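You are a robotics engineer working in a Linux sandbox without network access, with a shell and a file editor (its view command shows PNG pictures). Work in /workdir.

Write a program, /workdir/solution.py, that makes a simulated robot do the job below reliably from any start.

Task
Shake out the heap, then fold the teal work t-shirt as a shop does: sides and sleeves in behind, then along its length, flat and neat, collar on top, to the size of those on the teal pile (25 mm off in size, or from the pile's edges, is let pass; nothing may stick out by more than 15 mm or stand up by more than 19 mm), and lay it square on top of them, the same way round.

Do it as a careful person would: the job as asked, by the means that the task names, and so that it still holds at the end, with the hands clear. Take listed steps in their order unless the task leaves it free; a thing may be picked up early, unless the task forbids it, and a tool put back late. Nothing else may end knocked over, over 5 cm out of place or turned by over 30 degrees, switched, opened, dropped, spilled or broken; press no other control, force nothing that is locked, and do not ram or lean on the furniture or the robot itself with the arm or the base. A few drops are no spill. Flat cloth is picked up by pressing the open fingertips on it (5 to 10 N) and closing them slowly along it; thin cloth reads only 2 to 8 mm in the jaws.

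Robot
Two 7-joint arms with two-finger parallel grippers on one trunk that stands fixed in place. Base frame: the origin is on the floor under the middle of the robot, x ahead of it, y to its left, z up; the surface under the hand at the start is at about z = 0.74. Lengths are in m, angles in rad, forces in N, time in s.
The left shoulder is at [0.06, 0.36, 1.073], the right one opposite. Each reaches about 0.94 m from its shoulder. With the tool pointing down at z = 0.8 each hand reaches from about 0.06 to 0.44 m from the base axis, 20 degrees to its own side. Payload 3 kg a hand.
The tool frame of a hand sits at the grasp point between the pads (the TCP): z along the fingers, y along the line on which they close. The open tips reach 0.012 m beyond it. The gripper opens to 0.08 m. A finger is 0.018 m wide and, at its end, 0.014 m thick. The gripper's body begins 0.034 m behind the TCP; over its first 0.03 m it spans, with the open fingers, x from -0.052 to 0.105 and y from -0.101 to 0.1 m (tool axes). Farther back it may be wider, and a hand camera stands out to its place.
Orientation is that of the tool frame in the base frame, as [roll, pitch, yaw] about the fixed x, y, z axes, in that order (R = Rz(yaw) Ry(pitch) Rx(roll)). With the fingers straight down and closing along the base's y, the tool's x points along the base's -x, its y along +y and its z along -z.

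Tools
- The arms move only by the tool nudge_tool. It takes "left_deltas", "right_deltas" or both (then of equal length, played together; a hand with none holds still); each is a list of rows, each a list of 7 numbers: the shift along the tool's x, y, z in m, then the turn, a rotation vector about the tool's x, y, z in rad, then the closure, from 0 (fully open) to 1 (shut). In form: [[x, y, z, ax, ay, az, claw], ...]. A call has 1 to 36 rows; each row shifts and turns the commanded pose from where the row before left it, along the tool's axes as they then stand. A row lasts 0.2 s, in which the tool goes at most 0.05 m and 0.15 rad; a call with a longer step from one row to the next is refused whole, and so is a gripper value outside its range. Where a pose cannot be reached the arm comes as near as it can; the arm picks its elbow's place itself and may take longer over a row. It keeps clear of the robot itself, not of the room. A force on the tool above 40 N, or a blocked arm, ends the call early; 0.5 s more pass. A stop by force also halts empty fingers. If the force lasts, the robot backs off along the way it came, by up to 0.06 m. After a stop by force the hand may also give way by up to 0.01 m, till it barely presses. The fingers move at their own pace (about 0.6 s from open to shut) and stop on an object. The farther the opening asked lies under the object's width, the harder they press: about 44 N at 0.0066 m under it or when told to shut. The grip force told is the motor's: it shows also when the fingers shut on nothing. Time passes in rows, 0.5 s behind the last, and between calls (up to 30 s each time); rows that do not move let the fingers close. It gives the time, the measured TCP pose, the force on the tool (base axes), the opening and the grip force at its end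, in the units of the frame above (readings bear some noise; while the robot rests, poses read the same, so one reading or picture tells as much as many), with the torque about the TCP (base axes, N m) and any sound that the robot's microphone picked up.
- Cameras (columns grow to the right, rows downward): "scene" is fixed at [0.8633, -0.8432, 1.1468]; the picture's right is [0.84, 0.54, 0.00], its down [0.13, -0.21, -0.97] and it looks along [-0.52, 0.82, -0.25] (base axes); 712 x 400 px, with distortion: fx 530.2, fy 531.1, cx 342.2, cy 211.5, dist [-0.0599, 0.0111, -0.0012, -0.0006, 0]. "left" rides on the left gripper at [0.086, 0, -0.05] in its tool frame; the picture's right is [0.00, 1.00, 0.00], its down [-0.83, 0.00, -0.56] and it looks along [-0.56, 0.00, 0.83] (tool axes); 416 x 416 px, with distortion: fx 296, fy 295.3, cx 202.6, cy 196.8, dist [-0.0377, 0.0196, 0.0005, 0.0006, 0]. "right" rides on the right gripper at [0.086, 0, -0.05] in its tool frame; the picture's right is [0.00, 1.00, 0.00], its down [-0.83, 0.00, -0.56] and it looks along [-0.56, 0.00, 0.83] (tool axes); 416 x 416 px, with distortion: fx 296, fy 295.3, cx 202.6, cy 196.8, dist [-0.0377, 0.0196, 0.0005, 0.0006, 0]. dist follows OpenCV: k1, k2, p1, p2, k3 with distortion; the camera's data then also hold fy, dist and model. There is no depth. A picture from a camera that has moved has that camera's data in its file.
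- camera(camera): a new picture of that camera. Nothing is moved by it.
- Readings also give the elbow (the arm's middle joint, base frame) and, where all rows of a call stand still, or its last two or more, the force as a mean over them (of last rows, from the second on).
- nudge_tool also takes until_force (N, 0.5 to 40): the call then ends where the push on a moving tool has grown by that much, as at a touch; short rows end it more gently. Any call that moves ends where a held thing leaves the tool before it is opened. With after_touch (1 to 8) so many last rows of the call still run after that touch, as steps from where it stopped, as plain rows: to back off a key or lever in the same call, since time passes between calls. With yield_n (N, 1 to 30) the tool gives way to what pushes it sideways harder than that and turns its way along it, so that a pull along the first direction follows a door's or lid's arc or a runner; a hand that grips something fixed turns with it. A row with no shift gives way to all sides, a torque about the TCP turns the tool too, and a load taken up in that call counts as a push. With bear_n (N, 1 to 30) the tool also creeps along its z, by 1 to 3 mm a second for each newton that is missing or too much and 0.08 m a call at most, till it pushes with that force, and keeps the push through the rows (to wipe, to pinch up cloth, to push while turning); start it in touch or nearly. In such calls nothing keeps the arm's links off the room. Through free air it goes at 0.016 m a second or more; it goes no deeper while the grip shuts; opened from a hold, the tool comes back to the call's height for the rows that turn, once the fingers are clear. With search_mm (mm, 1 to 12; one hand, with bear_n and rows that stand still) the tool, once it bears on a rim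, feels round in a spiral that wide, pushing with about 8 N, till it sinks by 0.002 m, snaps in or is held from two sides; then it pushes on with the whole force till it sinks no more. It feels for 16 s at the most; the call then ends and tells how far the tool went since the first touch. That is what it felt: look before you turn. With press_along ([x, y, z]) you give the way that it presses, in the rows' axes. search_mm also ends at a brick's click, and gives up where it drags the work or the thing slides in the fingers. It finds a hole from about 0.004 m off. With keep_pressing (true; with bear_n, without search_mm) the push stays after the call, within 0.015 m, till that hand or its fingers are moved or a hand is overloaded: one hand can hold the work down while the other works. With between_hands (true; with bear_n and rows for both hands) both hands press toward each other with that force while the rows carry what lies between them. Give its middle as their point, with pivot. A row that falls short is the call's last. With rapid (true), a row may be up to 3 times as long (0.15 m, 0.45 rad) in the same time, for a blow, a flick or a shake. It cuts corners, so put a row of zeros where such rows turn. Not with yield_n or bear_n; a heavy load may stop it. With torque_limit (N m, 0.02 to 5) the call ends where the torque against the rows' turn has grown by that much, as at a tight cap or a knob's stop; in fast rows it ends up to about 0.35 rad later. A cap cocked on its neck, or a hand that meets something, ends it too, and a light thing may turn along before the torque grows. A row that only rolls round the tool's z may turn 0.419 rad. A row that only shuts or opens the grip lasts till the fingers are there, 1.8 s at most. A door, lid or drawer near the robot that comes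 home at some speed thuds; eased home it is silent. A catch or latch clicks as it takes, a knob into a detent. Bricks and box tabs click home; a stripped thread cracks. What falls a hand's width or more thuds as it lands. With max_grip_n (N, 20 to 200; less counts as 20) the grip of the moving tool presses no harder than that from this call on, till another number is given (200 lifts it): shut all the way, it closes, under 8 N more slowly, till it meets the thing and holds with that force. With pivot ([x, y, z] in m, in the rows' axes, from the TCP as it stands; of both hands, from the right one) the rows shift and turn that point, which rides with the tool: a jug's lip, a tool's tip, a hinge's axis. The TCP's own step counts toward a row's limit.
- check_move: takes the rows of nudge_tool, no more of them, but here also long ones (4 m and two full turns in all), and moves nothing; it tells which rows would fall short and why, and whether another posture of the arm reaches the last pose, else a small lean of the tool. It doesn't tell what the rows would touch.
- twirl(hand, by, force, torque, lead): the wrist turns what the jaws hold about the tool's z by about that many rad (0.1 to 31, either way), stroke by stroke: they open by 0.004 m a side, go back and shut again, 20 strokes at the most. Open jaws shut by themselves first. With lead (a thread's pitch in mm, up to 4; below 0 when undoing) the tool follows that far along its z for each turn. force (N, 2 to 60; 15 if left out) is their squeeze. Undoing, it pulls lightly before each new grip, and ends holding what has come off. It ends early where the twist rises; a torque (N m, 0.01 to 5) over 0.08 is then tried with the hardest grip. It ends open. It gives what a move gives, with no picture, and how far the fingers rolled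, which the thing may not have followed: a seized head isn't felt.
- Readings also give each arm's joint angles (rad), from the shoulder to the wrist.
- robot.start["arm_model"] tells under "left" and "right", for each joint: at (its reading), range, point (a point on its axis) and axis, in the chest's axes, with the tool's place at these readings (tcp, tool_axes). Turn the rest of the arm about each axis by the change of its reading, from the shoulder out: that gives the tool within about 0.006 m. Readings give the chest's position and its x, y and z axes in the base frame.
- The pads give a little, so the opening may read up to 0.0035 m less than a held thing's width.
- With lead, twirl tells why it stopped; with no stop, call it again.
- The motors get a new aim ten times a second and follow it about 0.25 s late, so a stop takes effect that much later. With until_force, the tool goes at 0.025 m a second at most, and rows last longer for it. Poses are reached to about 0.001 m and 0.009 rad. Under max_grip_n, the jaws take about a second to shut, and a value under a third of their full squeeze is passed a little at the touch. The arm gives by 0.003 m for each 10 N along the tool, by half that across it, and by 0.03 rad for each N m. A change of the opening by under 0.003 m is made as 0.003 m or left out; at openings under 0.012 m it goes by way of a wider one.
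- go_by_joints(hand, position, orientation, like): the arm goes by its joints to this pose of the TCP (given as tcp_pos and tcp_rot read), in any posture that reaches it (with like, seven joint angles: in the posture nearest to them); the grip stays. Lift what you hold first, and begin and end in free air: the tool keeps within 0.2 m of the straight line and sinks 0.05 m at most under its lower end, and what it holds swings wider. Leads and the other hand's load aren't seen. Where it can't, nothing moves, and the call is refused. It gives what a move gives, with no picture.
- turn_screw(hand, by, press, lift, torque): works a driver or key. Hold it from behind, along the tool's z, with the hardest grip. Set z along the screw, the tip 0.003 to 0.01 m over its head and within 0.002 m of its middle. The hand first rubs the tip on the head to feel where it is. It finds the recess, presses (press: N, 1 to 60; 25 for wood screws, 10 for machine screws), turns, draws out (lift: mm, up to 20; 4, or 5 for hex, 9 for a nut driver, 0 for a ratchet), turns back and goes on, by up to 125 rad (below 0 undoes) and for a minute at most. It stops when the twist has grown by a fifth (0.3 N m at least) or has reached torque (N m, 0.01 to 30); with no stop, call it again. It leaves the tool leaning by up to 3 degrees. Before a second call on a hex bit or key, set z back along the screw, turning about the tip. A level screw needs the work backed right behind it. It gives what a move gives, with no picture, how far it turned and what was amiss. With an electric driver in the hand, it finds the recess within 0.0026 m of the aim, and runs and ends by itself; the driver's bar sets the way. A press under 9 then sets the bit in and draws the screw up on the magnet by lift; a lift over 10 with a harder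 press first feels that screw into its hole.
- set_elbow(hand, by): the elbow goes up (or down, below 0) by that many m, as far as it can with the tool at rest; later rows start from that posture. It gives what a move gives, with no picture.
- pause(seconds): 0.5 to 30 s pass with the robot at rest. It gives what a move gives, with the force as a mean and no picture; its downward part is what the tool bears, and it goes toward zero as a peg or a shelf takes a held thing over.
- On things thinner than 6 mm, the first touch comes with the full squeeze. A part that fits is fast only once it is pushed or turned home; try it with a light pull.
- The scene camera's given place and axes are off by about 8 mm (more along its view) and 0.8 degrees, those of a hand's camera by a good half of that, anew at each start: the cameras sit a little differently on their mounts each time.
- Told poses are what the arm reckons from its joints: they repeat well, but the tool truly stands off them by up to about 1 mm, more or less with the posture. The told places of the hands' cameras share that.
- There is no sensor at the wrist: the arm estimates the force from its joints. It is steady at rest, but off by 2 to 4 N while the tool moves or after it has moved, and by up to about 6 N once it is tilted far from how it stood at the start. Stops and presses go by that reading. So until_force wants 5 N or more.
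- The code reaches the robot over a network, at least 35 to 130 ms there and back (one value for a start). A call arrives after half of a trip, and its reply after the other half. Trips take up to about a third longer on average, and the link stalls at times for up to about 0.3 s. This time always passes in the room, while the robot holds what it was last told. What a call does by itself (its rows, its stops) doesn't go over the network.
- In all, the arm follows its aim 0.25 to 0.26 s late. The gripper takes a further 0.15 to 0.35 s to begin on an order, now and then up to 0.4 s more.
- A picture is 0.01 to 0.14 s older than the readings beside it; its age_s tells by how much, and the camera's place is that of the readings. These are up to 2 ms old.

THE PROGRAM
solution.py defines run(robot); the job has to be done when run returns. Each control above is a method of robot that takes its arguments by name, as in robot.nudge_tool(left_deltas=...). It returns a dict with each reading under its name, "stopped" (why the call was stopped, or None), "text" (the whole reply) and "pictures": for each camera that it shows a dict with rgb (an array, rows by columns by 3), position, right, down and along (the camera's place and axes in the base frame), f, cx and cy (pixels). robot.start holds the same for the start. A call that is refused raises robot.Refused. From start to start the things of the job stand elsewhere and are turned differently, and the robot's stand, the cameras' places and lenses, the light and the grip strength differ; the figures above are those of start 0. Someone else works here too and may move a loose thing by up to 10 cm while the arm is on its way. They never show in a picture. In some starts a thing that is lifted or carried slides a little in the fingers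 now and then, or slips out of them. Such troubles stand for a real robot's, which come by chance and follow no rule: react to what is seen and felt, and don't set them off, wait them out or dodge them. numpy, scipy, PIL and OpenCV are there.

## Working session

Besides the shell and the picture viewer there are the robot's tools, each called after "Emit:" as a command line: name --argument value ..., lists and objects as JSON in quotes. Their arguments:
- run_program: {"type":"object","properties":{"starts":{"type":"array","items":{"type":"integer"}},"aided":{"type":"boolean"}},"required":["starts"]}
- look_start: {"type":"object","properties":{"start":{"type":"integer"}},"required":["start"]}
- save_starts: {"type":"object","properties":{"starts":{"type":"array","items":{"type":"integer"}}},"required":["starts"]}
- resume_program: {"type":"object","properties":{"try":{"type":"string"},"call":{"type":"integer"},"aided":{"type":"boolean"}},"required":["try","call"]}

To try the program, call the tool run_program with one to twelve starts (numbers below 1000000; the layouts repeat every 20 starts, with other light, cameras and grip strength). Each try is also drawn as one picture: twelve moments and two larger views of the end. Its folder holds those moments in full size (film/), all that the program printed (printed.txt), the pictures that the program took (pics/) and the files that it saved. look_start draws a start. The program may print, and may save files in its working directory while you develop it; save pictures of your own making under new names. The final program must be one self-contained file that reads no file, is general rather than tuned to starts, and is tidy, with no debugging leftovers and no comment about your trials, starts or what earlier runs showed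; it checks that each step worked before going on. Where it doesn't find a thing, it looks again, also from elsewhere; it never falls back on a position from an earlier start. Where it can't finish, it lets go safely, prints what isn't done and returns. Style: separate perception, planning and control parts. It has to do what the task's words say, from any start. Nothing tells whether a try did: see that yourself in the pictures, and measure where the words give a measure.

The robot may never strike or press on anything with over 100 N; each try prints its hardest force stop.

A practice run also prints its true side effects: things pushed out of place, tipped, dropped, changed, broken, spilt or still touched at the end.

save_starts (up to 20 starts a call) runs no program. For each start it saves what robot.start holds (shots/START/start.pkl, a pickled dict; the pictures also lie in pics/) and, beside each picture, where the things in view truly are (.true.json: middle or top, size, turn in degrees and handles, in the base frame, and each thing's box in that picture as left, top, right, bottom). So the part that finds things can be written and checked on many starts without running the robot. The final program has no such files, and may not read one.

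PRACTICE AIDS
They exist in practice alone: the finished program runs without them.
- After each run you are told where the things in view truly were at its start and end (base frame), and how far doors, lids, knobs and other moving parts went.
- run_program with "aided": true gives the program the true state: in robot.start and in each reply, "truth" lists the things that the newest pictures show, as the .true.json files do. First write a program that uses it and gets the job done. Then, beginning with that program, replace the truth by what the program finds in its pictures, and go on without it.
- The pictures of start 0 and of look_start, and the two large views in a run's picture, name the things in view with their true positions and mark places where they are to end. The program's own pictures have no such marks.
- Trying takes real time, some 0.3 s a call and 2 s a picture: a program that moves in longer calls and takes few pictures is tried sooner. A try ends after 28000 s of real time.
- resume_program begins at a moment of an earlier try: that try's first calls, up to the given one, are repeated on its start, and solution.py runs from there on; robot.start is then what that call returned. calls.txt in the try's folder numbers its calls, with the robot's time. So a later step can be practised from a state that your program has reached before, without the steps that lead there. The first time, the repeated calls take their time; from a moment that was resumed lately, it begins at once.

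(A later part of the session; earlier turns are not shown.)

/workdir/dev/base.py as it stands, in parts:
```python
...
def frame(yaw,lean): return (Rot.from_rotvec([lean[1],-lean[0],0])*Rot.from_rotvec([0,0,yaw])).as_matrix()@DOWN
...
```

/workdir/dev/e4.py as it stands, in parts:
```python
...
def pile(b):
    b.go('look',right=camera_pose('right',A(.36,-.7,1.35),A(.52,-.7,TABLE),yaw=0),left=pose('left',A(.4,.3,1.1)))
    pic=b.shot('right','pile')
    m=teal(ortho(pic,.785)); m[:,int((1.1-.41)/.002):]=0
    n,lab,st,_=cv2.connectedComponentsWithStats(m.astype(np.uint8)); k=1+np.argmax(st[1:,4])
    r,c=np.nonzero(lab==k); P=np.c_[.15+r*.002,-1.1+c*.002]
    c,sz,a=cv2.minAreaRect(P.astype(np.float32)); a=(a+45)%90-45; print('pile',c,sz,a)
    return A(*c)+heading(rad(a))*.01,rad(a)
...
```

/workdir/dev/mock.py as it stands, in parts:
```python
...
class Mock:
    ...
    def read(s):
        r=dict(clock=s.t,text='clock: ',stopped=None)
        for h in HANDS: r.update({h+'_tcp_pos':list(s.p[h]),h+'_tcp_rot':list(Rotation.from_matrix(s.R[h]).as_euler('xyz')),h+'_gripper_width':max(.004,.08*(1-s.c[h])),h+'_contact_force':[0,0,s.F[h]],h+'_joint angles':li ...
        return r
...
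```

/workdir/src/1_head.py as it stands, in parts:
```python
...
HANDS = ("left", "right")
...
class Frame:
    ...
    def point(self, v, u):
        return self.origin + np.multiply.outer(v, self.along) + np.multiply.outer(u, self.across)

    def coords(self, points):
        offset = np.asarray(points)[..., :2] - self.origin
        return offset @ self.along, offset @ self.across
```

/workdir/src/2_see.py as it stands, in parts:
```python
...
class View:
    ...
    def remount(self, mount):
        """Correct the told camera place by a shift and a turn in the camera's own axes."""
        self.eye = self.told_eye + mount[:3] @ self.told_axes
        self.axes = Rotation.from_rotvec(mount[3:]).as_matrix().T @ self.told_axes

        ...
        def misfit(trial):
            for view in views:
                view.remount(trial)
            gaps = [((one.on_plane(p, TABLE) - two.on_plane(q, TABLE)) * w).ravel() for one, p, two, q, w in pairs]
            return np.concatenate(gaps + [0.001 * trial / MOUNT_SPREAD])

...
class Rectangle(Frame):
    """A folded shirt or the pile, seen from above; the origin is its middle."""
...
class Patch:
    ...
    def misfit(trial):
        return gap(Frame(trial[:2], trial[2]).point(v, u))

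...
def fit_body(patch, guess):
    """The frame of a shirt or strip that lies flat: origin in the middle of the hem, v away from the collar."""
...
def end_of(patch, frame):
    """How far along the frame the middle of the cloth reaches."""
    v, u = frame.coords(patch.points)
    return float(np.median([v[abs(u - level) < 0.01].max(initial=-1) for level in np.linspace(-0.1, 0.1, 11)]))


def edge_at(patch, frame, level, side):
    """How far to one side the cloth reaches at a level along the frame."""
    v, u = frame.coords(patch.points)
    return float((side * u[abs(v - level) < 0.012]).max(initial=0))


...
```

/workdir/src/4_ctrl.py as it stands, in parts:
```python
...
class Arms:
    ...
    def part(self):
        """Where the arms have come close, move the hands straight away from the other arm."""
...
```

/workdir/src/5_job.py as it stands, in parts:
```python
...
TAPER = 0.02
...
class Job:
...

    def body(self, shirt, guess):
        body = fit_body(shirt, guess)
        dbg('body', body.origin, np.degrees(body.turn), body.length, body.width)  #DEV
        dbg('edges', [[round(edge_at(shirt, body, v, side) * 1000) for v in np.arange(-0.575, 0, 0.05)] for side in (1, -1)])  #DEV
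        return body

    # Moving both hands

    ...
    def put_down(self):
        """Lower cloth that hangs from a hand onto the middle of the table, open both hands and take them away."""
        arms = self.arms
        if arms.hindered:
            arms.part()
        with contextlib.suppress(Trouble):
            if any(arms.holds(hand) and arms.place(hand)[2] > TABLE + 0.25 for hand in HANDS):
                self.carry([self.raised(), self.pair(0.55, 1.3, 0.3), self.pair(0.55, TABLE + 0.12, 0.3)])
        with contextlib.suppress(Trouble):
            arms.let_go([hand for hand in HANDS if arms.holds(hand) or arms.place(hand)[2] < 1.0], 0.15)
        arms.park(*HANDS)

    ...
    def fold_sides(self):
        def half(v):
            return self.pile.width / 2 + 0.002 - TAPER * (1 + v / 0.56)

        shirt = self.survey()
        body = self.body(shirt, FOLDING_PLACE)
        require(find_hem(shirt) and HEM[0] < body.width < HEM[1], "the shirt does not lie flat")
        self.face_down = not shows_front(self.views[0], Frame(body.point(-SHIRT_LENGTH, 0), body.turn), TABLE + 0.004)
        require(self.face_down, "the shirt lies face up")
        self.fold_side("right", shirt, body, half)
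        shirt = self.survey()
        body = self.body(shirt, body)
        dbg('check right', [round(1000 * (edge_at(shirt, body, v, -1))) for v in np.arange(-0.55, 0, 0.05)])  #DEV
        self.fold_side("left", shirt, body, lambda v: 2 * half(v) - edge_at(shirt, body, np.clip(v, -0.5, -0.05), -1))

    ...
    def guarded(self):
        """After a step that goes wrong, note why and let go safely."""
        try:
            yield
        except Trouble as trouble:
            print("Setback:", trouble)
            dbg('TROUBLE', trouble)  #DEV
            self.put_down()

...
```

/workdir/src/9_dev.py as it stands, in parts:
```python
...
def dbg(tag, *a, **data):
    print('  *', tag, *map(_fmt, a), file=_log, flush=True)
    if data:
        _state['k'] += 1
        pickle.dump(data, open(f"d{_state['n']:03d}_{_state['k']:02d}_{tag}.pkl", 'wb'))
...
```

```bash
cd /workdir; cat src/2_see.py
```

```text
# ---------------------------------------------------------------- perception

CELL = 0.002
MAP_ORIGIN = vec(0.14, -1.12)
MAP_SHAPE = (500, 780)
MAP_POINTS = MAP_ORIGIN + CELL * np.stack(np.indices(MAP_SHAPE), -1)
ON_TABLE = (abs(MAP_POINTS[..., 0] - 0.68) < 0.4) & (MAP_POINTS[..., 1] < 0.17)
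MOUNT_SPREAD = vec(0.004, 0.004, 0.004, 0.008, 0.008, 0.008)
PILE_TOP = 0.785
HEM = (0.40, 0.54)
SHIRT_LENGTH = 0.68
COLLAR_TIPS = 0.01
LET_PASS, STICK_OUT, STAND_UP = 0.025, 0.015, 0.019


def at_height(points, z):
    points = np.asarray(points, float)
    return np.concatenate([points, np.full(points.shape[:-1] + (1,), z)], -1)


def cells(points):
    """Map columns and rows of table points, in OpenCV's order."""
    return ((np.asarray(points) - MAP_ORIGIN) / CELL)[..., ::-1]


def disc(radius):
    size = 2 * int(round(radius)) + 1
    return cv2.getStructuringElement(cv2.MORPH_ELLIPSE, (size, size))


def opened(mask, radius):
    return cv2.morphologyEx(mask.astype(np.uint8), cv2.MORPH_OPEN, disc(radius)) > 0


def blur(image, sigma):
    return cv2.GaussianBlur(image.astype(np.float32), (0, 0), sigma)


def edge_gap(mask):
    """A function that tells how far table points lie inside the outline of a mask."""
    mask = mask.astype(np.uint8)
    gap = CELL * (cv2.distanceTransform(mask, cv2.DIST_L2, 5) - cv2.distanceTransform(1 - mask, cv2.DIST_L2, 5))
    return lambda points: map_coordinates(gap, cells(points).T[::-1], order=1, mode="nearest")


class View:
    """One picture with its camera model and its cloth pixels."""

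    def __init__(self, picture, mount=np.zeros(6)):
        self.rgb = np.asarray(picture["rgb"])
        self.told_eye = np.asarray(picture["position"], float)
        self.told_axes = np.array([picture["right"], picture["down"], picture["along"]], float)
        self.focal = vec(picture["f"], picture.get("fy", picture["f"]))
        self.centre = vec(picture["cx"], picture["cy"])
        self.dist = np.array(picture.get("dist", [0] * 5), float)
        self.remount(mount)
        red, green, blue = cv2.split(blur(self.rgb, 0.7))
        self.cloth = (green - red > 0.14 * (green + red) + 2) & (green > 0.85 * blue)
        rows, columns = np.indices(self.cloth.shape)
        self.clear = (rows < self.centre[1] + 0.26 * self.focal[1]) | (abs(columns - self.centre[0]) < 0.27 * self.focal[0])

    def remount(self, mount):
        """Correct the told camera place by a shift and a turn in the camera's own axes."""
        self.eye = self.told_eye + mount[:3] @ self.told_axes
        self.axes = Rotation.from_rotvec(mount[3:]).as_matrix().T @ self.told_axes

    def project(self, points):
        local = (np.asarray(points, float) - self.eye) @ self.axes.T
        depth = np.maximum(local[..., 2], 1e-6)
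        x, y = local[..., 0] / depth, local[..., 1] / depth
        k1, k2, p1, p2, k3 = self.dist
        r2 = np.minimum(x * x + y * y, 2.0)
        gain = 1 + r2 * (k1 + r2 * (k2 + r2 * k3))
        u = x * gain + 2 * p1 * x * y + p2 * (r2 + 2 * x * x)
        v = y * gain + p1 * (r2 + 2 * y * y) + 2 * p2 * x * y
        return np.clip(self.centre + self.focal * np.stack([u, v], -1), -3000, 3000)

    def on_plane(self, pixels, z):
        matrix = np.eye(3)
        matrix[[0, 1], [0, 1]], matrix[:2, 2] = self.focal, self.centre
        flat = cv2.undistortPoints(np.asarray(pixels, float).reshape(-1, 1, 2), matrix, self.dist)
        rays = at_height(flat[:, 0], 1.0) @ self.axes
        return self.eye[:2] + rays[:, :2] * (z - self.eye[2]) / rays[:, 2:]

    def sample(self, image, points):
        """The image's values at a two-dimensional array of points in space."""
        pixels = self.project(points).astype(np.float32)
        return cv2.remap(image.astype(np.float32), pixels[..., 0], pixels[..., 1], cv2.INTER_LINEAR)

    def from_above(self, image, z):
        return self.sample(image, at_height(MAP_POINTS, z))

    def beside(self, pile):
        """The pixels that do not show the pile."""
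        box = np.concatenate([at_height(pile.corners(0.012), z) for z in (TABLE, PILE_TOP + 0.005)])
        hidden = np.zeros(self.cloth.shape, np.uint8)
        if ((box - self.eye) @ self.axes[2]).min() > 0.05:
            cv2.fillConvexPoly(hidden, cv2.convexHull(self.project(box).astype(np.int32)), 1)
        return hidden == 0

    def grain(self):
        """The fine pattern of the table top on the map, and where it can be seen."""
        bare = cv2.erode((self.clear & ~self.cloth).astype(np.uint8), disc(5))
        seen = (self.from_above(bare, TABLE) > 0.99) & ON_TABLE
        shade = self.from_above(np.log(self.rgb.mean(2) + 8), TABLE)
        fine, broad = (blur(shade * seen, sigma) / (blur(seen, sigma) + 1e-6) for sigma in (0.9, 5))
        return np.clip(fine - broad, -0.06, 0.06) * seen, seen


def match_grain(first, second, search):
    """Places of the table top that two grain maps both show: (place, place, weight matrix)."""
    half = 28
    for row in range(half + search, MAP_SHAPE[0] - half - search, half):
        for column in range(half + search, MAP_SHAPE[1] - half - search, half):
            inner = np.s_[row - half:row + half + 1, column - half:column + half + 1]
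            outer = np.s_[row - half - search:row + half + search + 1, column - half - search:column + half + search + 1]
            if (first[1][inner] & second[1][inner]).mean() < 0.7:
                continue
            score = cv2.matchTemplate(second[0][outer], first[0][inner], cv2.TM_CCOEFF_NORMED)
            _, best, _, (c, r) = cv2.minMaxLoc(score)
            if best < 0.4 or min(r, c) < 1 or max(r, c) >= 2 * search:
                continue
            near = score[r - 1:r + 2, c - 1:c + 2]
            slope = vec(near[2, 1] - near[0, 1], near[1, 2] - near[1, 0]) / 2
            bend = np.maximum(2 * best - vec(near[2, 1] + near[0, 1], near[1, 2] + near[1, 0]), 1e-3)
            shift = vec(r, c) - search + slope / bend
            yield MAP_POINTS[row, column], MAP_POINTS[row, column] + CELL * shift, np.sqrt(bend / 0.2)


def calibrate(views):
    """The mount correction under which the views of one camera agree on the table's grain."""
    mount = np.zeros(6)
    for search in (16, 5):
        grains = [view.grain() for view in views]
        pairs = []
        for i, j in zip(*np.triu_indices(len(views), 1)):
            found = list(match_grain(grains[i], grains[j], search))
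            if found:
                a, b, weights = map(np.array, zip(*found))
                pairs.append((views[i], views[i].project(at_height(a, TABLE)),
                              views[j], views[j].project(at_height(b, TABLE)), weights))

        def misfit(trial):
            for view in views:
                view.remount(trial)
            gaps = [((one.on_plane(p, TABLE) - two.on_plane(q, TABLE)) * w).ravel() for one, p, two, q, w in pairs]
            return np.concatenate(gaps + [0.001 * trial / MOUNT_SPREAD])

        for scale in (0.004, 0.0007):
            mount = least_squares(misfit, mount, loss="cauchy", f_scale=scale, x_scale=MOUNT_SPREAD).x
        r = misfit(mount)
        dbg('calib', mount[:3] * 1e3, np.degrees(mount[3:]), [len(p[1]) for p in pairs], np.percentile(abs(r), [50, 80]) * 1e3)  #DEV
    return mount


class Rectangle(Frame):
    """A folded shirt or the pile, seen from above; the origin is its middle."""

    def __init__(self, origin, turn, length, width):
        super().__init__(origin, turn)
        self.length, self.width = length, width

    def outside(self, points):
        """How far points lie beyond the edges."""
        v, u = self.coords(points)
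        return np.maximum(abs(v) - self.length / 2, abs(u) - self.width / 2)

    def moved_to(self, frame):
        return Rectangle(frame.origin, frame.turn, self.length, self.width)

    def corners(self, margin=0.0):
        return self.point(vec(-1, -1, 1, 1) * (self.length / 2 + margin),
                          vec(-1, 1, 1, -1) * (self.width / 2 + margin))


class Patch:
    """A connected piece of cloth on the table map."""

    def __init__(self, mask):
        contours, _ = cv2.findContours(mask.astype(np.uint8), cv2.RETR_EXTERNAL, cv2.CHAIN_APPROX_NONE)
        contour = max(contours, key=len)
        self.mask = cv2.drawContours(np.zeros(MAP_SHAPE, np.uint8), [contour], -1, 1, -1) > 0
        self.outline = MAP_ORIGIN + CELL * contour[:, 0, ::-1]
        self.points = MAP_POINTS[self.mask]
        self.area = len(self.points) * CELL ** 2
        self.middle = self.points.mean(0)

    def inward(self, place, radius=0.06):
        near = self.points[np.linalg.norm(self.points - place, axis=1) < radius]
        return unit(near.mean(0) - place)

    def tip(self, way):
        """The end that lies farthest along a direction."""
        reach = self.points @ way
        return self.points[reach > reach.max() - 0.005].mean(0)

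    def lobes(self):
        """Places on the outline, those that stick out most first."""
        kernel = disc(0.1 / CELL).astype(np.float32)
        filled = cv2.filter2D(self.mask.astype(np.float32), -1, kernel / kernel.sum())
        columns, rows = np.round(cells(self.outline)).astype(int).T
        found = []
        for place in self.outline[np.argsort(filled[rows, columns])]:
            if all(norm(place - other) > 0.08 for other in found):
                found.append(place)
        return found


def patches(mask, least=0.004):
    """The pieces of a mask, the largest first."""
    clean = cv2.morphologyEx(opened(mask, 1).astype(np.uint8), cv2.MORPH_CLOSE, disc(2))
    _, labels, stats, _ = cv2.connectedComponentsWithStats(clean)
    order = 1 + np.argsort(-stats[1:, cv2.CC_STAT_AREA])
    return [Patch(labels == k) for k in order if stats[k, cv2.CC_STAT_AREA] * CELL ** 2 > least]


def find_shirt(views, pile, z=TABLE + 0.005):
    """The largest piece of cloth beside the pile that no view shows as bare table."""
    cloth, bare = np.zeros((2, *MAP_SHAPE), bool)
    for view in views:
        cloth |= view.from_above(view.cloth & view.beside(pile), z) > 0.5
        bare |= view.from_above(~view.cloth & view.clear & view.beside(pile), z) > 0.5
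    found = patches(cloth & ~bare, 0.001)
    return found[0] if found else None


def find_pile(view):
    """The piece of cloth that fills its bounding rectangle best."""
    best, best_fill = None, 0.88
    for patch in patches(view.from_above(view.cloth, PILE_TOP) > 0.5, 0.05):
        middle, size, degrees = cv2.minAreaRect(patch.outline.astype(np.float32))
        turn = wrap(rad(degrees) + (QUARTER if size[1] > size[0] else 0), np.pi)
        fill = patch.area / (size[0] * size[1])
        if fill > best_fill:
            best, best_fill = Rectangle(middle, turn, max(size), min(size)), fill
    return best


def track_pile(view, pile):
    """The pile near its last known place, also where the shirt lies against it."""
    step, half = 0.004, 0.28
    grid = step * (np.stack(np.indices((201, 201)), -1) - 100)
    seen = view.sample(view.cloth, at_height(pile.origin + grid, PILE_TOP))
    count = int(half / step)
    local = grid[100 - count:101 + count, 100 - count:101 + count]
    best = (0.6, pile)
    for turn in pile.turn + rad(np.arange(-30, 31, 2)):
        outside = pile.moved_to(Frame((0, 0), turn)).outside(local)
        inner, outer = (outside < 0) & (outside > -0.04), (outside > 0) & (outside < 0.04)
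        template = (inner / inner.sum() - outer / outer.sum()).astype(np.float32)
        _, score, _, (column, row) = cv2.minMaxLoc(cv2.matchTemplate(seen, template, cv2.TM_CCORR))
        if score > best[0]:
            best = (score, pile.moved_to(Frame(pile.origin + grid[row + count, column + count], turn)))
    return fit_edges(view, best[1])


def fit_edges(view, pile):
    """The pile set exactly on its three straight edges."""
    gap, share = edge_gap(view.from_above(view.cloth, PILE_TOP) > 0.5), np.linspace(-0.4, 0.4, 15)
    v = pile.length * np.concatenate([share - 0.04, share - 0.04, np.full(15, -0.5)])
    u = pile.width * np.concatenate([np.full(15, 0.5), np.full(15, -0.5), share])
    start = vec(*pile.origin, pile.turn)
    fit = least_squares(lambda step: gap(Frame(start[:2] + step[:2], start[2] + step[2]).point(v, u)), np.full(3, 1e-3),
                        bounds=(-vec(0.02, 0.02, 0.07), vec(0.02, 0.02, 0.07)), loss="cauchy", f_scale=0.004, diff_step=0.2)
    return pile.moved_to(Frame(start[:2] + fit.x[:2], start[2] + fit.x[2]))


def hanging_length(view, pile, grip):
    """How far the cloth hangs down from a grip, seen from the side."""
    normal = unit(grip[:2] - view.eye[:2])
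    drop, aside = np.meshgrid(np.arange(0.05, 0.9, 0.004), np.arange(-0.25, 0.25, 0.004), indexing="ij")
    sheet = np.dstack([grip[:2] + aside[..., None] * perp(normal), grip[2] - drop])
    seen = (view.sample(view.cloth & view.beside(pile), sheet) > 0.5).astype(np.uint8)
    count, labels, stats, _ = cv2.connectedComponentsWithStats(seen)
    if count < 2:
        return 0.0
    rows, columns = np.nonzero(labels == 1 + np.argmax(stats[1:, cv2.CC_STAT_AREA]))
    if drop[rows.min(), 0] > 0.25:
        return 0.0
    unsure = view.sample(view.cloth | ~view.beside(pile), sheet) > 0.5
    below = unsure[rows.max():, columns[rows > rows.max() - 3]].any(1)
    return float(drop[rows.max() + np.argmin(np.append(below, False)) - 1, 0])


def find_hem(patch):
    """The two square corners of a straight far edge, by hand; None if the hem does not lie out."""
    corners = {hand: patch.tip(unit(vec(1, SIDE[hand]))) for hand in HANDS}
    edge = corners["left"] - corners["right"]
    frame = Frame((corners["left"] + corners["right"]) / 2, angle(edge) - QUARTER)
    v, u = frame.coords(patch.points)
    behind = (v > -0.16) & (abs(u) < norm(edge) / 2)
    filled = behind.sum() * CELL ** 2 / max(0.16 * norm(edge), 1e-9)
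    beside = ((v > -0.16) & (abs(u) > norm(edge) / 2 + 0.04)).sum() * CELL ** 2
    dbg('hem?', norm(edge), filled, v.max(), beside)  #DEV
    return corners if HEM[0] < norm(edge) < HEM[1] and filled > 0.88 and v.max() < 0.03 and beside < 0.002 else None


def find_collar(patch):
    """The frame of the collar's notch in the outline, with v into the cloth; None if there is no such notch."""
    gap, outline = edge_gap(patch.mask), patch.outline
    u = np.linspace(-0.13, 0.13, 53)
    v = np.interp(abs(u), [0, 0.03, 0.055, 0.077, 0.092, 0.13], [0, -0.003, -0.009, -0.02, -0.004, 0.011])

    def misfit(trial):
        return gap(Frame(trial[:2], trial[2]).point(v, u))

    ahead, behind = np.roll(outline, -25, 0), np.roll(outline, 25, 0)
    trials = sorted((vec(*place, angle(perp(way))) for place, way in zip(outline[::3], (ahead - behind)[::3])),
                    key=lambda trial: norm(misfit(trial)))
    best = min((least_squares(misfit, trial, diff_step=1e-3) for trial in trials[:6]), key=lambda fit: fit.cost)
    dbg('collar', best.x, np.std(best.fun) * 1000)  #DEV
    return Frame(best.x[:2], best.x[2]) if np.std(best.fun) < 0.0042 else None


def shows_front(view, collar, z):
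    """Whether the dark seam of the deep front neckline curves behind a collar (v into the cloth)."""
    millimetres = np.meshgrid(np.arange(150), np.arange(-140, 140), indexing="ij")
    points = at_height(collar.point(*np.array(millimetres) / 1000), z)
    shade = view.sample(np.log(view.rgb.mean(2) + 8), points)
    darker = gaussian_filter(shade, (5, 1.5)) - gaussian_filter(shade, 1.5)
    seam = np.clip(darker / 0.02, -1, 1) * (blur(view.sample(view.cloth, points), 3) > 0.97)
    u, depths, middles = np.arange(-55, 56, 2), np.arange(55, 120)[:, None, None], np.arange(80, 201, 2)[:, None]
    curves = [np.round(bend * u ** 2 + tilt * u).astype(int) for bend in (0.0075, 0.0095, 0.0115) for tilt in np.linspace(-0.2, 0.2, 5)]
    scores = [np.min([third.mean(-1) for third in np.array_split(seam[depths - curve, middles + u], 3, -1)], 0) for curve in curves]
    dbg('neckline', np.max(scores))  #DEV
    return np.max(scores) > 0.53


def fit_body(patch, guess):
    """The frame of a shirt or strip that lies flat: origin in the middle of the hem, v away from the collar."""
    frame = guess
    for _ in range(3):
        v, u = frame.coords(patch.points)
        hem = np.percentile(v, 99)
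        levels = hem - np.arange(0.05, 0.36, 0.02)
        spans = np.array([(u[band].min(), u[band].max()) for band in (abs(v - level) < 0.01 for level in levels) if band.any()])
        if len(spans) < len(levels):
            raise Trouble("the shirt does not lie out at full length")
        slope, offset = np.polyfit(levels, spans.mean(1), 1)
        frame = Frame(frame.point(hem, offset + slope * hem), frame.turn + np.arctan(slope))
    hem = end_of(patch, frame)
    return Rectangle(frame.point(hem, 0), frame.turn, hem - frame.coords(patch.points)[0].min(),
                     float(np.median(np.ptp(spans, axis=1))))


def end_of(patch, frame):
    """How far along the frame the middle of the cloth reaches."""
    v, u = frame.coords(patch.points)
    return float(np.median([v[abs(u - level) < 0.01].max(initial=-1) for level in np.linspace(-0.1, 0.1, 11)]))


def edge_at(patch, frame, level, side):
    """How far to one side the cloth reaches at a level along the frame."""
    v, u = frame.coords(patch.points)
    return float((side * u[abs(v - level) < 0.012]).max(initial=0))


def upper_half(patch, strip):
    """The strip's frame, set on the middle line of the half that will lie on top."""
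    levels = np.arange(-0.575, -0.29, 0.025)
    middles = [(edge_at(patch, strip, v, 1) - edge_at(patch, strip, v, -1)) / 2 for v in levels]
    slope, offset = theilslopes(middles, levels, method="joint")[:2]
    return Frame(strip.point(0, offset), strip.turn + np.arctan(slope))


def sleeve_end(patch, body, side, hand):
    """The outermost place (v, u) of a sleeve that lies on the table within a hand's reach."""
    v, u = body.coords(patch.points)
    inside = ((cv2.erode(patch.mask.astype(np.uint8), disc(8)) > 0) & ON_TABLE)[patch.mask]
    near = np.linalg.norm(patch.points - SHOULDER[hand][:2], axis=1) < REACH[1] - 0.01
    best = np.argmax(np.where(inside & near, side * u - 2 * (v + 0.82 * body.length) ** 2, -np.inf))
    return v[best], side * u[best]


def fit_packet(patch, strip):
    """The frame of the folded shirt: origin in the middle of its fold, v away from the collar."""
    end = end_of(patch, strip)
    left, right = (side * edge_at(patch, strip, end - 0.03, side) for side in (1, -1))
    return Rectangle(strip.point(end, (left + right) / 2), strip.turn, SHIRT_LENGTH + end, left - right)


def smoothest(costs):
    """The level of each cell that costs least when steps between neighbours cost as well."""
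    total, steps = np.zeros_like(costs), -0.05 * abs(np.arange(-12, 13))[:, None]
    for axis in (1, 2):
        for way in (1, -1):
            lines = np.moveaxis(costs, axis, 0)[::way].copy()
            for before, line in zip(lines, lines[1:]):
                line += np.minimum(grey_erosion(before, structure=steps, mode="nearest") - before.min(0), 0.9)
            total += np.moveaxis(lines[::way], 0, axis)
    return total.argmin(0)


class Relief:
    """What lies on the pile, in the pile's frame: its height is where several views agree on the weave."""

    def __init__(self, views, pile):
        self.v, self.u = np.meshgrid(np.arange(-0.25, 0.25, CELL), np.arange(-0.21, 0.21, CELL), indexing="ij")
        places, levels = pile.point(self.v, self.u), PILE_TOP + np.arange(-0.02, 0.08, 0.001)
        shades, costs = [blur(np.log(view.rgb.mean(2) + 6), 0.6) for view in views], []
        for z in levels:
            weaves = [view.sample(shade, at_height(places, z)) for view, shade in zip(views, shades)]
            weaves = [weave - blur(weave, 4) for weave in weaves]
            common = np.mean([weave / np.sqrt(blur(weave ** 2, 4) + 1e-5) for weave in weaves], 0)
            costs.append(-1.3 * blur(common ** 2, 4))
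        best = smoothest(np.array(costs)).astype(np.uint8)
        fine, broad = levels[cv2.medianBlur(best, 5)], levels[cv2.medianBlur(best, 25)]
        z = np.where(abs(fine - broad) < 0.018, fine, broad)
        cloth = np.all([view.sample(view.cloth, np.dstack([places, z])) > 0.5 for view in views], 0)
        self.cloth, self.raised = opened(cloth, 4), opened(cloth & (z > PILE_TOP + 0.009), 4)
        self.height = blur((z - PILE_TOP) * self.raised, 1.5)
        self.cover = self.raised & (pile.outside(places) < 0)
        self.area = self.cover.sum() * CELL ** 2
        self.level = float(np.median(self.height[self.raised])) if self.area else 0.0
        collar = Frame(pile.point(pile.length / 2 + 0.008, 0), pile.turn + np.pi)
        self.face_up = any(shows_front(view, collar, PILE_TOP + 0.012) for view in views[:2])

    def edge(self, level, side):
        return float((side * self.u[self.raised & (abs(self.v - level) < 0.01)]).max(initial=0))

    def end(self, way):
        return float(np.median([(way * self.v[self.raised & (abs(self.u - u) < 0.01)]).max(initial=0)
                                for u in np.linspace(-0.1, 0.1, 9)]))

    def bumps(self, least):
        """Places (v, u, height) that stand at least so far over the rest, the highest first."""
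        left, found = self.height.copy(), []
        while left.max() > self.level + least:
            top = np.unravel_index(left.argmax(), left.shape)
            found.append((self.v[top], self.u[top], left[top]))
            left[np.hypot(self.v - self.v[top], self.u - self.u[top]) < 0.05] = 0
        return found

    def bulges(self, pile, least):
        """Places (v, u, line) toward the free end where a side lies at least so far beyond the line that it should follow."""
        levels, found = np.arange(-0.16, 0.165, 0.01), []
        for side in (1, -1):
            edge = np.array([(side * self.u[self.cloth & (abs(self.v - v) < 0.006)]).max(initial=0) for v in levels])
            line = np.clip(np.median(edge), pile.width / 2 - 0.005, pile.width / 2 + 0.001)
            edge[levels < -0.065] = 0
            while edge.max() > line + least:
                v = levels[edge > edge.max() - 0.001][0]
                found.append((v, side * edge.max(), side * line))
                edge[abs(levels - v) < 0.035] = 0
        return found

    def core(self):
        """The place (v, u, height) that lies deepest within the cloth on the pile."""
        depth = cv2.distanceTransform(self.cover.astype(np.uint8), cv2.DIST_L2, 5)
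        best = np.unravel_index(depth.argmax(), depth.shape)
        return self.v[best], self.u[best], self.height[best]

    def faults(self, pile, share=1):
        """What keeps the shirt from lying neatly on the pile, within a share of the tolerances."""
        let_pass, v, u = share * LET_PASS, self.v[self.cloth], self.u[self.cloth]
        edges = np.array([[self.edge(level, side) for level in np.linspace(-0.14, 0.1, 7)] for side in (1, -1)])
        lines, outermost = np.median(edges, 1), vec(u.max(), -u.min())
        size = vec(np.ptp(v) - pile.length - COLLAR_TIPS, lines.sum() - pile.width, outermost.sum() - pile.width)
        sides = [np.median(part, 1) + 0.003 - pile.width / 2 for part in np.array_split(edges, 2, 1)]
        dbg('faults', 1000 * size, 1000 * np.ravel(sides), 1000 * vec(*(outermost - lines)), 1000 * vec(self.end(-1) - pile.length / 2, self.end(1) - pile.length / 2, v.max() - pile.length / 2, self.level, self.height.max() - self.level))  #DEV
        checks = {"its collar is not on top": not self.face_up,
                  "it is not of the pile's size": abs(size).max() > let_pass,
                  "its sides are off the pile's edges": np.abs(sides).max() > let_pass,
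                  "its fold is off the pile's edge": abs(self.end(-1) - pile.length / 2) > let_pass,
                  "its collar is off the pile's edge": abs(v.max() - pile.length / 2 - COLLAR_TIPS) > let_pass
                  or self.end(1) < pile.length / 2 - 0.07,
                  "something sticks out": max(outermost - lines) > share * STICK_OUT,
                  "something stands up": bool(self.bumps(share * STAND_UP))}
        return [fault for fault, found in checks.items() if found]
```

```bash
cd /workdir; cp -r src src_old8; python3 - <<'E'
import re
def sub(f,a,b,n=1):
    s=open(f).read(); assert s.count(a)==n,(f,a,s.count(a)); open(f,'w').write(s.replace(a,b))
J='src/5_job.py'; S='src/2_see.py'
sub(J,"""        if arms.hindered:
            arms.part()
""","""        if arms.hindered and not all(map(arms.holds, HANDS)):
            arms.part()
""")
sub(J,"self.pile.width / 2 + 0.002 - TAPER","self.pile.width / 2 + 0.004 - TAPER")
sub(J,"except Trouble as trouble:","except (Trouble, ValueError) as trouble:")
sub(J,'''    def body(self, shirt, guess):
        body = fit_body(shirt, guess)
        dbg('body', body.origin, np.degrees(body.turn), body.length, body.width)  #DEV
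        dbg('edges', [[round(edge_at(shirt, body, v, side) * 1000) for v in np.arange(-0.575, 0, 0.05)] for side in (1, -1)])  #DEV
        return body

''','')
s=open(J).read(); s=s.replace("self.body(shirt,","fit_body(shirt,"); open(J,'w').write(s)
sub(S,'''    hem = end_of(patch, frame)
    return Rectangle(frame.point(hem, 0), frame.turn, hem - frame.coords(patch.points)[0].min(),
                     float(np.median(np.ptp(spans, axis=1))))
''','''    hem = end_of(patch, frame)
    body = Rectangle(frame.point(hem, 0), frame.turn, hem - frame.coords(patch.points)[0].min(),
                     float(np.median(np.ptp(spans, axis=1))))
    dbg('body', body.origin, np.degrees(body.turn), body.length, body.width)  #DEV
    dbg('edges', [[round(edge_at(patch, body, v, side) * 1000) for v in np.arange(-0.575, 0, 0.05)] for side in (1, -1)])  #DEV
    return body
''')
sub(S,'''        r = misfit(mount)
        dbg('calib', mount[:3] * 1e3, np.degrees(mount[3:]), [len(p[1]) for p in pairs], np.percentile(abs(r), [50, 80]) * 1e3)  #DEV
''','''        for view in views:
            view.remount(mount)
''')
E
cat dev/mk42.py; cat dev/e42.py | head -50; grep -hE "^  \* body" runs/043_*/log.txt | head -60
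```

```text
# mk42.py RUNDIR LAIDINDEX BODYFILE -> dev/e42.py
import sys,glob,pickle,numpy as np
d=sys.argv[1]; m=pickle.load(open(glob.glob(d+'/d*_mounts.pkl')[0],'rb'))['mounts']; p=pickle.load(open(sorted(glob.glob(d+'/d*_laid.pkl'))[int(sys.argv[2])],'rb'))['pile']
open('/workdir/dev/e42.py','w').write(f'''
def setup(robot):
    _state['cap'] = 5000
    job = Job(robot); job.arms.mounts = {{h: vec(*x) for h, x in {({h:list(map(float,x)) for h,x in m.items()})}.items()}}
    dbg('mounts', mounts=job.arms.mounts)
    job.pile = Rectangle({list(map(float,p[0]))}, {float(p[1])}, {float(p[2])}, {float(p[3])})
    return job
def report(job):
    r = job.inspect(); lv = np.arange(-.16, .165, .02)
    for s in (1, -1): print('L' if s > 0 else 'R', *[int(1000 * (s * r.u[r.cloth & (abs(r.v - l) < .006)]).max(initial=0)) for l in lv])
    print('   h', np.round(1000 * np.percentile(r.height[r.raised], [50, 99.5, 100])), r.faults(job.pile), flush=True)
    return r
'''+open(sys.argv[3]).read())

def setup(robot):
    _state['cap'] = 5000
    job = Job(robot); job.arms.mounts = {h: vec(*x) for h, x in {'left': [-0.0010824554960461776, -0.00362633350990493, 0.0026340043391828954, -0.004556166707177543, 3.5845082498422576e-05, -0.002821122403753308], 'right': [0.004199073813667542, -0.00299332842855008, 0.007719569727929809, -0.0031276417394577047, 0.011645527608274737, -0.007878030375833033]}.items()}
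    dbg('mounts', mounts=job.arms.mounts)
    job.pile = Rectangle([0.4794156192434757, -0.4457510608168537], 0.21100077146373875, 0.3526129126548767, 0.2805073857307434)
    return job
def report(job):
    r = job.inspect(); lv = np.arange(-.16, .165, .02)
    for s in (1, -1): print('L' if s > 0 else 'R', *[int(1000 * (s * r.u[r.cloth & (abs(r.v - l) < .006)]).max(initial=0)) for l in lv])
    print('   h', np.round(1000 * np.percentile(r.height[r.raised], [50, 99.5, 100])), r.faults(job.pile), flush=True)
    return r
def run(robot):
    job = setup(robot)
    r = report(job)
    for k in range(2):
        b = r.bulges(job.pile, 0.005); print('tuck', np.round(np.array(b) * 1000).astype(int).tolist())
        if b: job.tuck(b); r = report(job)
        b = r.bumps(0.011); print('pat', np.round(np.array(b) * 1000).astype(int).tolist())
        if b: job.pat(b); r = report(job)
  * body [ 0.879 -0.043] 8.700 0.677 0.459
  * body [ 0.877 -0.011] 7.839 0.664 0.383
  * body [ 0.883 -0.055] 8.136 0.668 0.276
  * body [ 0.885 -0.062] 8.407 0.681 0.469
  * body [ 0.879 -0.028] 8.091 0.671 0.375
  * body [ 0.882 -0.067] 9.676 0.673 0.265
  * body [ 0.886 -0.051] 8.869 0.681 0.471
  * body [ 0.879 -0.011] 7.944 0.664 0.376
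  * body [ 0.887 -0.048] 8.531 0.668 0.283
  * body [ 0.886 -0.06 ] 8.715 0.682 0.455
  * body [ 0.882 -0.028] 8.501 0.678 0.383
  * body [ 0.889 -0.07 ] 10.404 0.684 0.263
  * body [ 0.89  -0.065] 6.950 0.680 0.475
  * body [ 0.889 -0.024] 7.645 0.678 0.379
  * body [ 0.893 -0.069] 8.171 0.680 0.271
  * body [ 0.887 -0.066] 7.222 0.684 0.472
  * body [ 0.883 -0.029] 7.362 0.672 0.379
  * body [ 0.884 -0.073] 9.232 0.670 0.262
  * body [ 0.89  -0.067] 7.724 0.680 0.472
  * body [ 0.889 -0.03 ] 7.818 0.682 0.382
  * body [ 0.892 -0.069] 8.860 0.682 0.277
  * body [ 0.882 -0.043] 12.315 0.675 0.464
  * body [ 0.878 -0.007] 12.345 0.682 0.387
  * body [ 0.888 -0.057] 13.203 0.681 0.267
  * body [ 0.88  -0.065] 8.282 0.672 0.472
  * body [ 0.877 -0.027] 8.059 0.666 0.375
  * body [ 0.879 -0.062] 9.342 0.667 0.271
  * body [ 0.888 -0.061] 9.273 0.681 0.470
  * body [ 0.88  -0.023] 9.245 0.673 0.384
  * body [ 0.886 -0.068] 9.312 0.675 0.274
  * body [ 0.893 -0.062] 8.745 0.685 0.476
  * body [ 0.888 -0.019] 9.798 0.687 0.390
  * body [ 0.895 -0.061] 10.285 0.686 0.283
  * body [ 0.883 -0.061] 6.700 0.669 0.471
  * body [ 0.877 -0.022] 6.855 0.662 0.375
  * body [ 0.884 -0.066] 7.830 0.666 0.260
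  * body [ 0.88  -0.058] 8.832 0.678 0.470
  * body [ 0.877 -0.021] 8.265 0.673 0.384
  * body [ 0.888 -0.067] 9.498 0.677 0.255
  * body [ 0.884 -0.065] 7.797 0.677 0.469
  * body [ 0.879 -0.032] 7.188 0.667 0.381
  * body [ 0.89 -0.07] 8.229 0.679 0.273
  * body [ 0.887 -0.065] 8.927 0.680 0.477
  * body [ 0.882 -0.025] 9.309 0.680 0.383
  * body [ 0.888 -0.06 ] 11.313 0.683 0.274
  * body [ 0.891 -0.065] 5.624 0.678 0.471
  * body [ 0.888 -0.023] 5.395 0.670 0.382
  * body [ 0.895 -0.071] 4.608 0.672 0.271
```

```bash
cd /workdir; cat dev/r9.py; cat dev/r12.py; cat dev/r8.py; ls runs | tail -40 | tr '\n' ' '
```

```text
# r9.py RUNS: flat lay versus outcome
exec(open('/workdir/dev/r8.py').read().split("if __name__=='__main__':\n  for n")[0])
for n in sys.argv[1].split(','):
    for d in runs(int(n)):
        log=open(d+'/log.txt').read().splitlines(); Ls=lays(d); k=0; B=[];E=[]
        for i,l in enumerate(log):
            if '* body' in l: B.append([float(x) for x in re.findall(r'-?[\d.]+',l)])
            if '* edges' in l: E.append(eval(l.split('edges')[1]))
            if '* shirt' in l: pile=[float(x) for x in re.findall(r'-?[\d.]+',l)]
            if '* packet' in l: pkt=[float(x) for x in re.findall(r'-?[\d.]+',l)]; pl=pile
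            if '* faults' in l:
                m=metrics(Ls[k]['last']); k+=1; b=B[-3]; f=Frame(b[:2],rad(b[2])); c=f.point(-.6,0)
                print(sid(d),'hem',np.round(b[:2],3),'turn %4.1f'%b[2],'len %.3f'%b[3],'collar y %.3f'%c[1],'| L',E[-3][0][:4],'R',E[-3][1][:4],'pile',np.round(pl[:3],3),'hold %.0f %.0f'%(1000*(pkt[4]/2-pkt[5]),1000*(pkt[4]/2+pkt[6])),'|',*[f'{q}={1000*m[q]:.0f}' for q in ('Wmed','Wext','bL','bR')])
# r12.py RUN [all]: final relief of the last (or each) lay
exec(open('/workdir/dev/r8.py').read().split("if __name__=='__main__':\n  for n")[0])
import types
ims=[];lab=[]
for d in runs(int(sys.argv[1])):
    Ls=lays(d); F=sorted(glob.glob(d+'/p*_inspect_right.pkl')); log=open(d+'/log.txt').read().splitlines(); j=-1; idx=[]
    for t in log:
        if '* laid' in t: j+=1
        if '* faults' in t: idx.append(j)
    for k,l in enumerate(Ls):
        if (k==len(Ls)-1)==bool(sys.argv[2:]): continue
        m=metrics(l['last']); print(sid(d),k,*[f'{q}={1000*x:.0f}' for q,x in m.items()],'face',l['last']['face_up'])
        r=types.SimpleNamespace(**l['last']); p=Rectangle(*r.pile); v=view_of(d,F[5*idx[k]+4])
        rgb=v.sample(v.rgb,np.dstack([p.point(r.v,r.u),PILE_TOP+np.where(r.cloth,r.height,.01)]))
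        for im in (bright(rgb),paint(r.height,r.cloth,0,.05)):
            im=cv2.resize(im,None,fx=1.25,fy=1.25); px=lambda v,u:(int((u+.21)*625),int((v+.25)*625)); cv2.rectangle(im,px(-p.length/2,-p.width/2),px(p.length/2,p.width/2),(255,255,255),1); ims.append(im); lab.append(f'{sid(d)}.{k}')
show(ims,6,labels=lab)
# r8.py RUNS: caches the first and last relief of each lay, prints size metrics
exec(open('/workdir/dev/st.py').read().split("if __name__=='__main__':\n    n=")[0])
import types
os.makedirs('/workdir/dev/cache',exist_ok=True)
def lays(d):
    c='/workdir/dev/cache/'+os.path.basename(d)+'.pkl'
    if os.path.exists(c): return pickle.load(open(c,'rb'))
    log=open(d+'/log.txt').read().splitlines(); F=sorted(glob.glob(d+'/p*_inspect_right.pkl')); L=pk(d+'/d*_laid.pkl'); j=-1; out=[]; cur=None
    def rel(j):
        p=Rectangle(*L[j]['pile']); r=Relief([view_of(d,f) for f in F[5*j:5*j+5]],p); return dict(r.__dict__,pile=L[j]['pile'])
    for i,l in enumerate(log):
        if '* edges' in l: e=eval(l.split('edges')[1])
        if '* length fold' in l: strip=e
        if '* packet' in l: cur=dict(strip=strip,pkt=l,first=None)
        if '* laid' in l:
            j+=1
            if cur and cur['first'] is None: cur['first']=rel(j)
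        if '* faults' in l and cur: cur['last']=rel(j); out.append(cur); cur=None
    pickle.dump(out,open(c,'wb')); return out
def metrics(r):
    r=types.SimpleNamespace(**r); lv=np.linspace(-.15,.13,15)
    E={s:np.array([(s*r.u[r.cloth&(abs(r.v-l)<.01)]).max(initial=0) for l in lv]) for s in (1,-1)}
    ext={s:(s*r.u[r.cloth]).max() for s in (1,-1)}; med={s:np.median(E[s]) for s in E}
    return dict(Wmed=med[1]+med[-1],Wext=ext[1]+ext[-1],Lext=np.ptp(r.v[r.cloth]),medL=med[1],medR=med[-1],bL=ext[1]-med[1],bR=ext[-1]-med[-1],near=-r.v[r.cloth].min(),far=r.v[r.cloth].max(),bump=r.height.max()-r.level,top=r.height.max(),pw=r.pile[3],pl=r.pile[2])
if __name__=='__main__':
  for n in sys.argv[1].split(','):
    A=[]
    for d in runs(int(n)):
        for k,l in enumerate(lays(d)):
            m=metrics(l['last']); m0=metrics(l['first']); A.append(list(m.values()))
            print(n,sid(d),k,*[f'{k}={1000*v:.0f}' for k,v in m.items()],'| first',*[f'{k}={1000*m0[k]:.0f}' for k in ('Wmed','Wext','bL','bR')])
    print('median',np.round(1000*np.median(A,0)))
038_start98 038_start99 039_start100 039_start101 039_start102 039_start103 039_start104 039_start105 039_start106 039_start107 039_start108 039_start109 039_start110 039_start111 040_start100 041_start112 041_start113 041_start114 041_start115 041_start116 041_start117 041_start118 041_start119 041_start120 041_start121 041_start122 041_start123 042_start113 043_start124 043_start125 043_start126 043_start127 043_start128 043_start129 043_start130 043_start131 043_start132 043_start133 043_start134 043_start138 
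```

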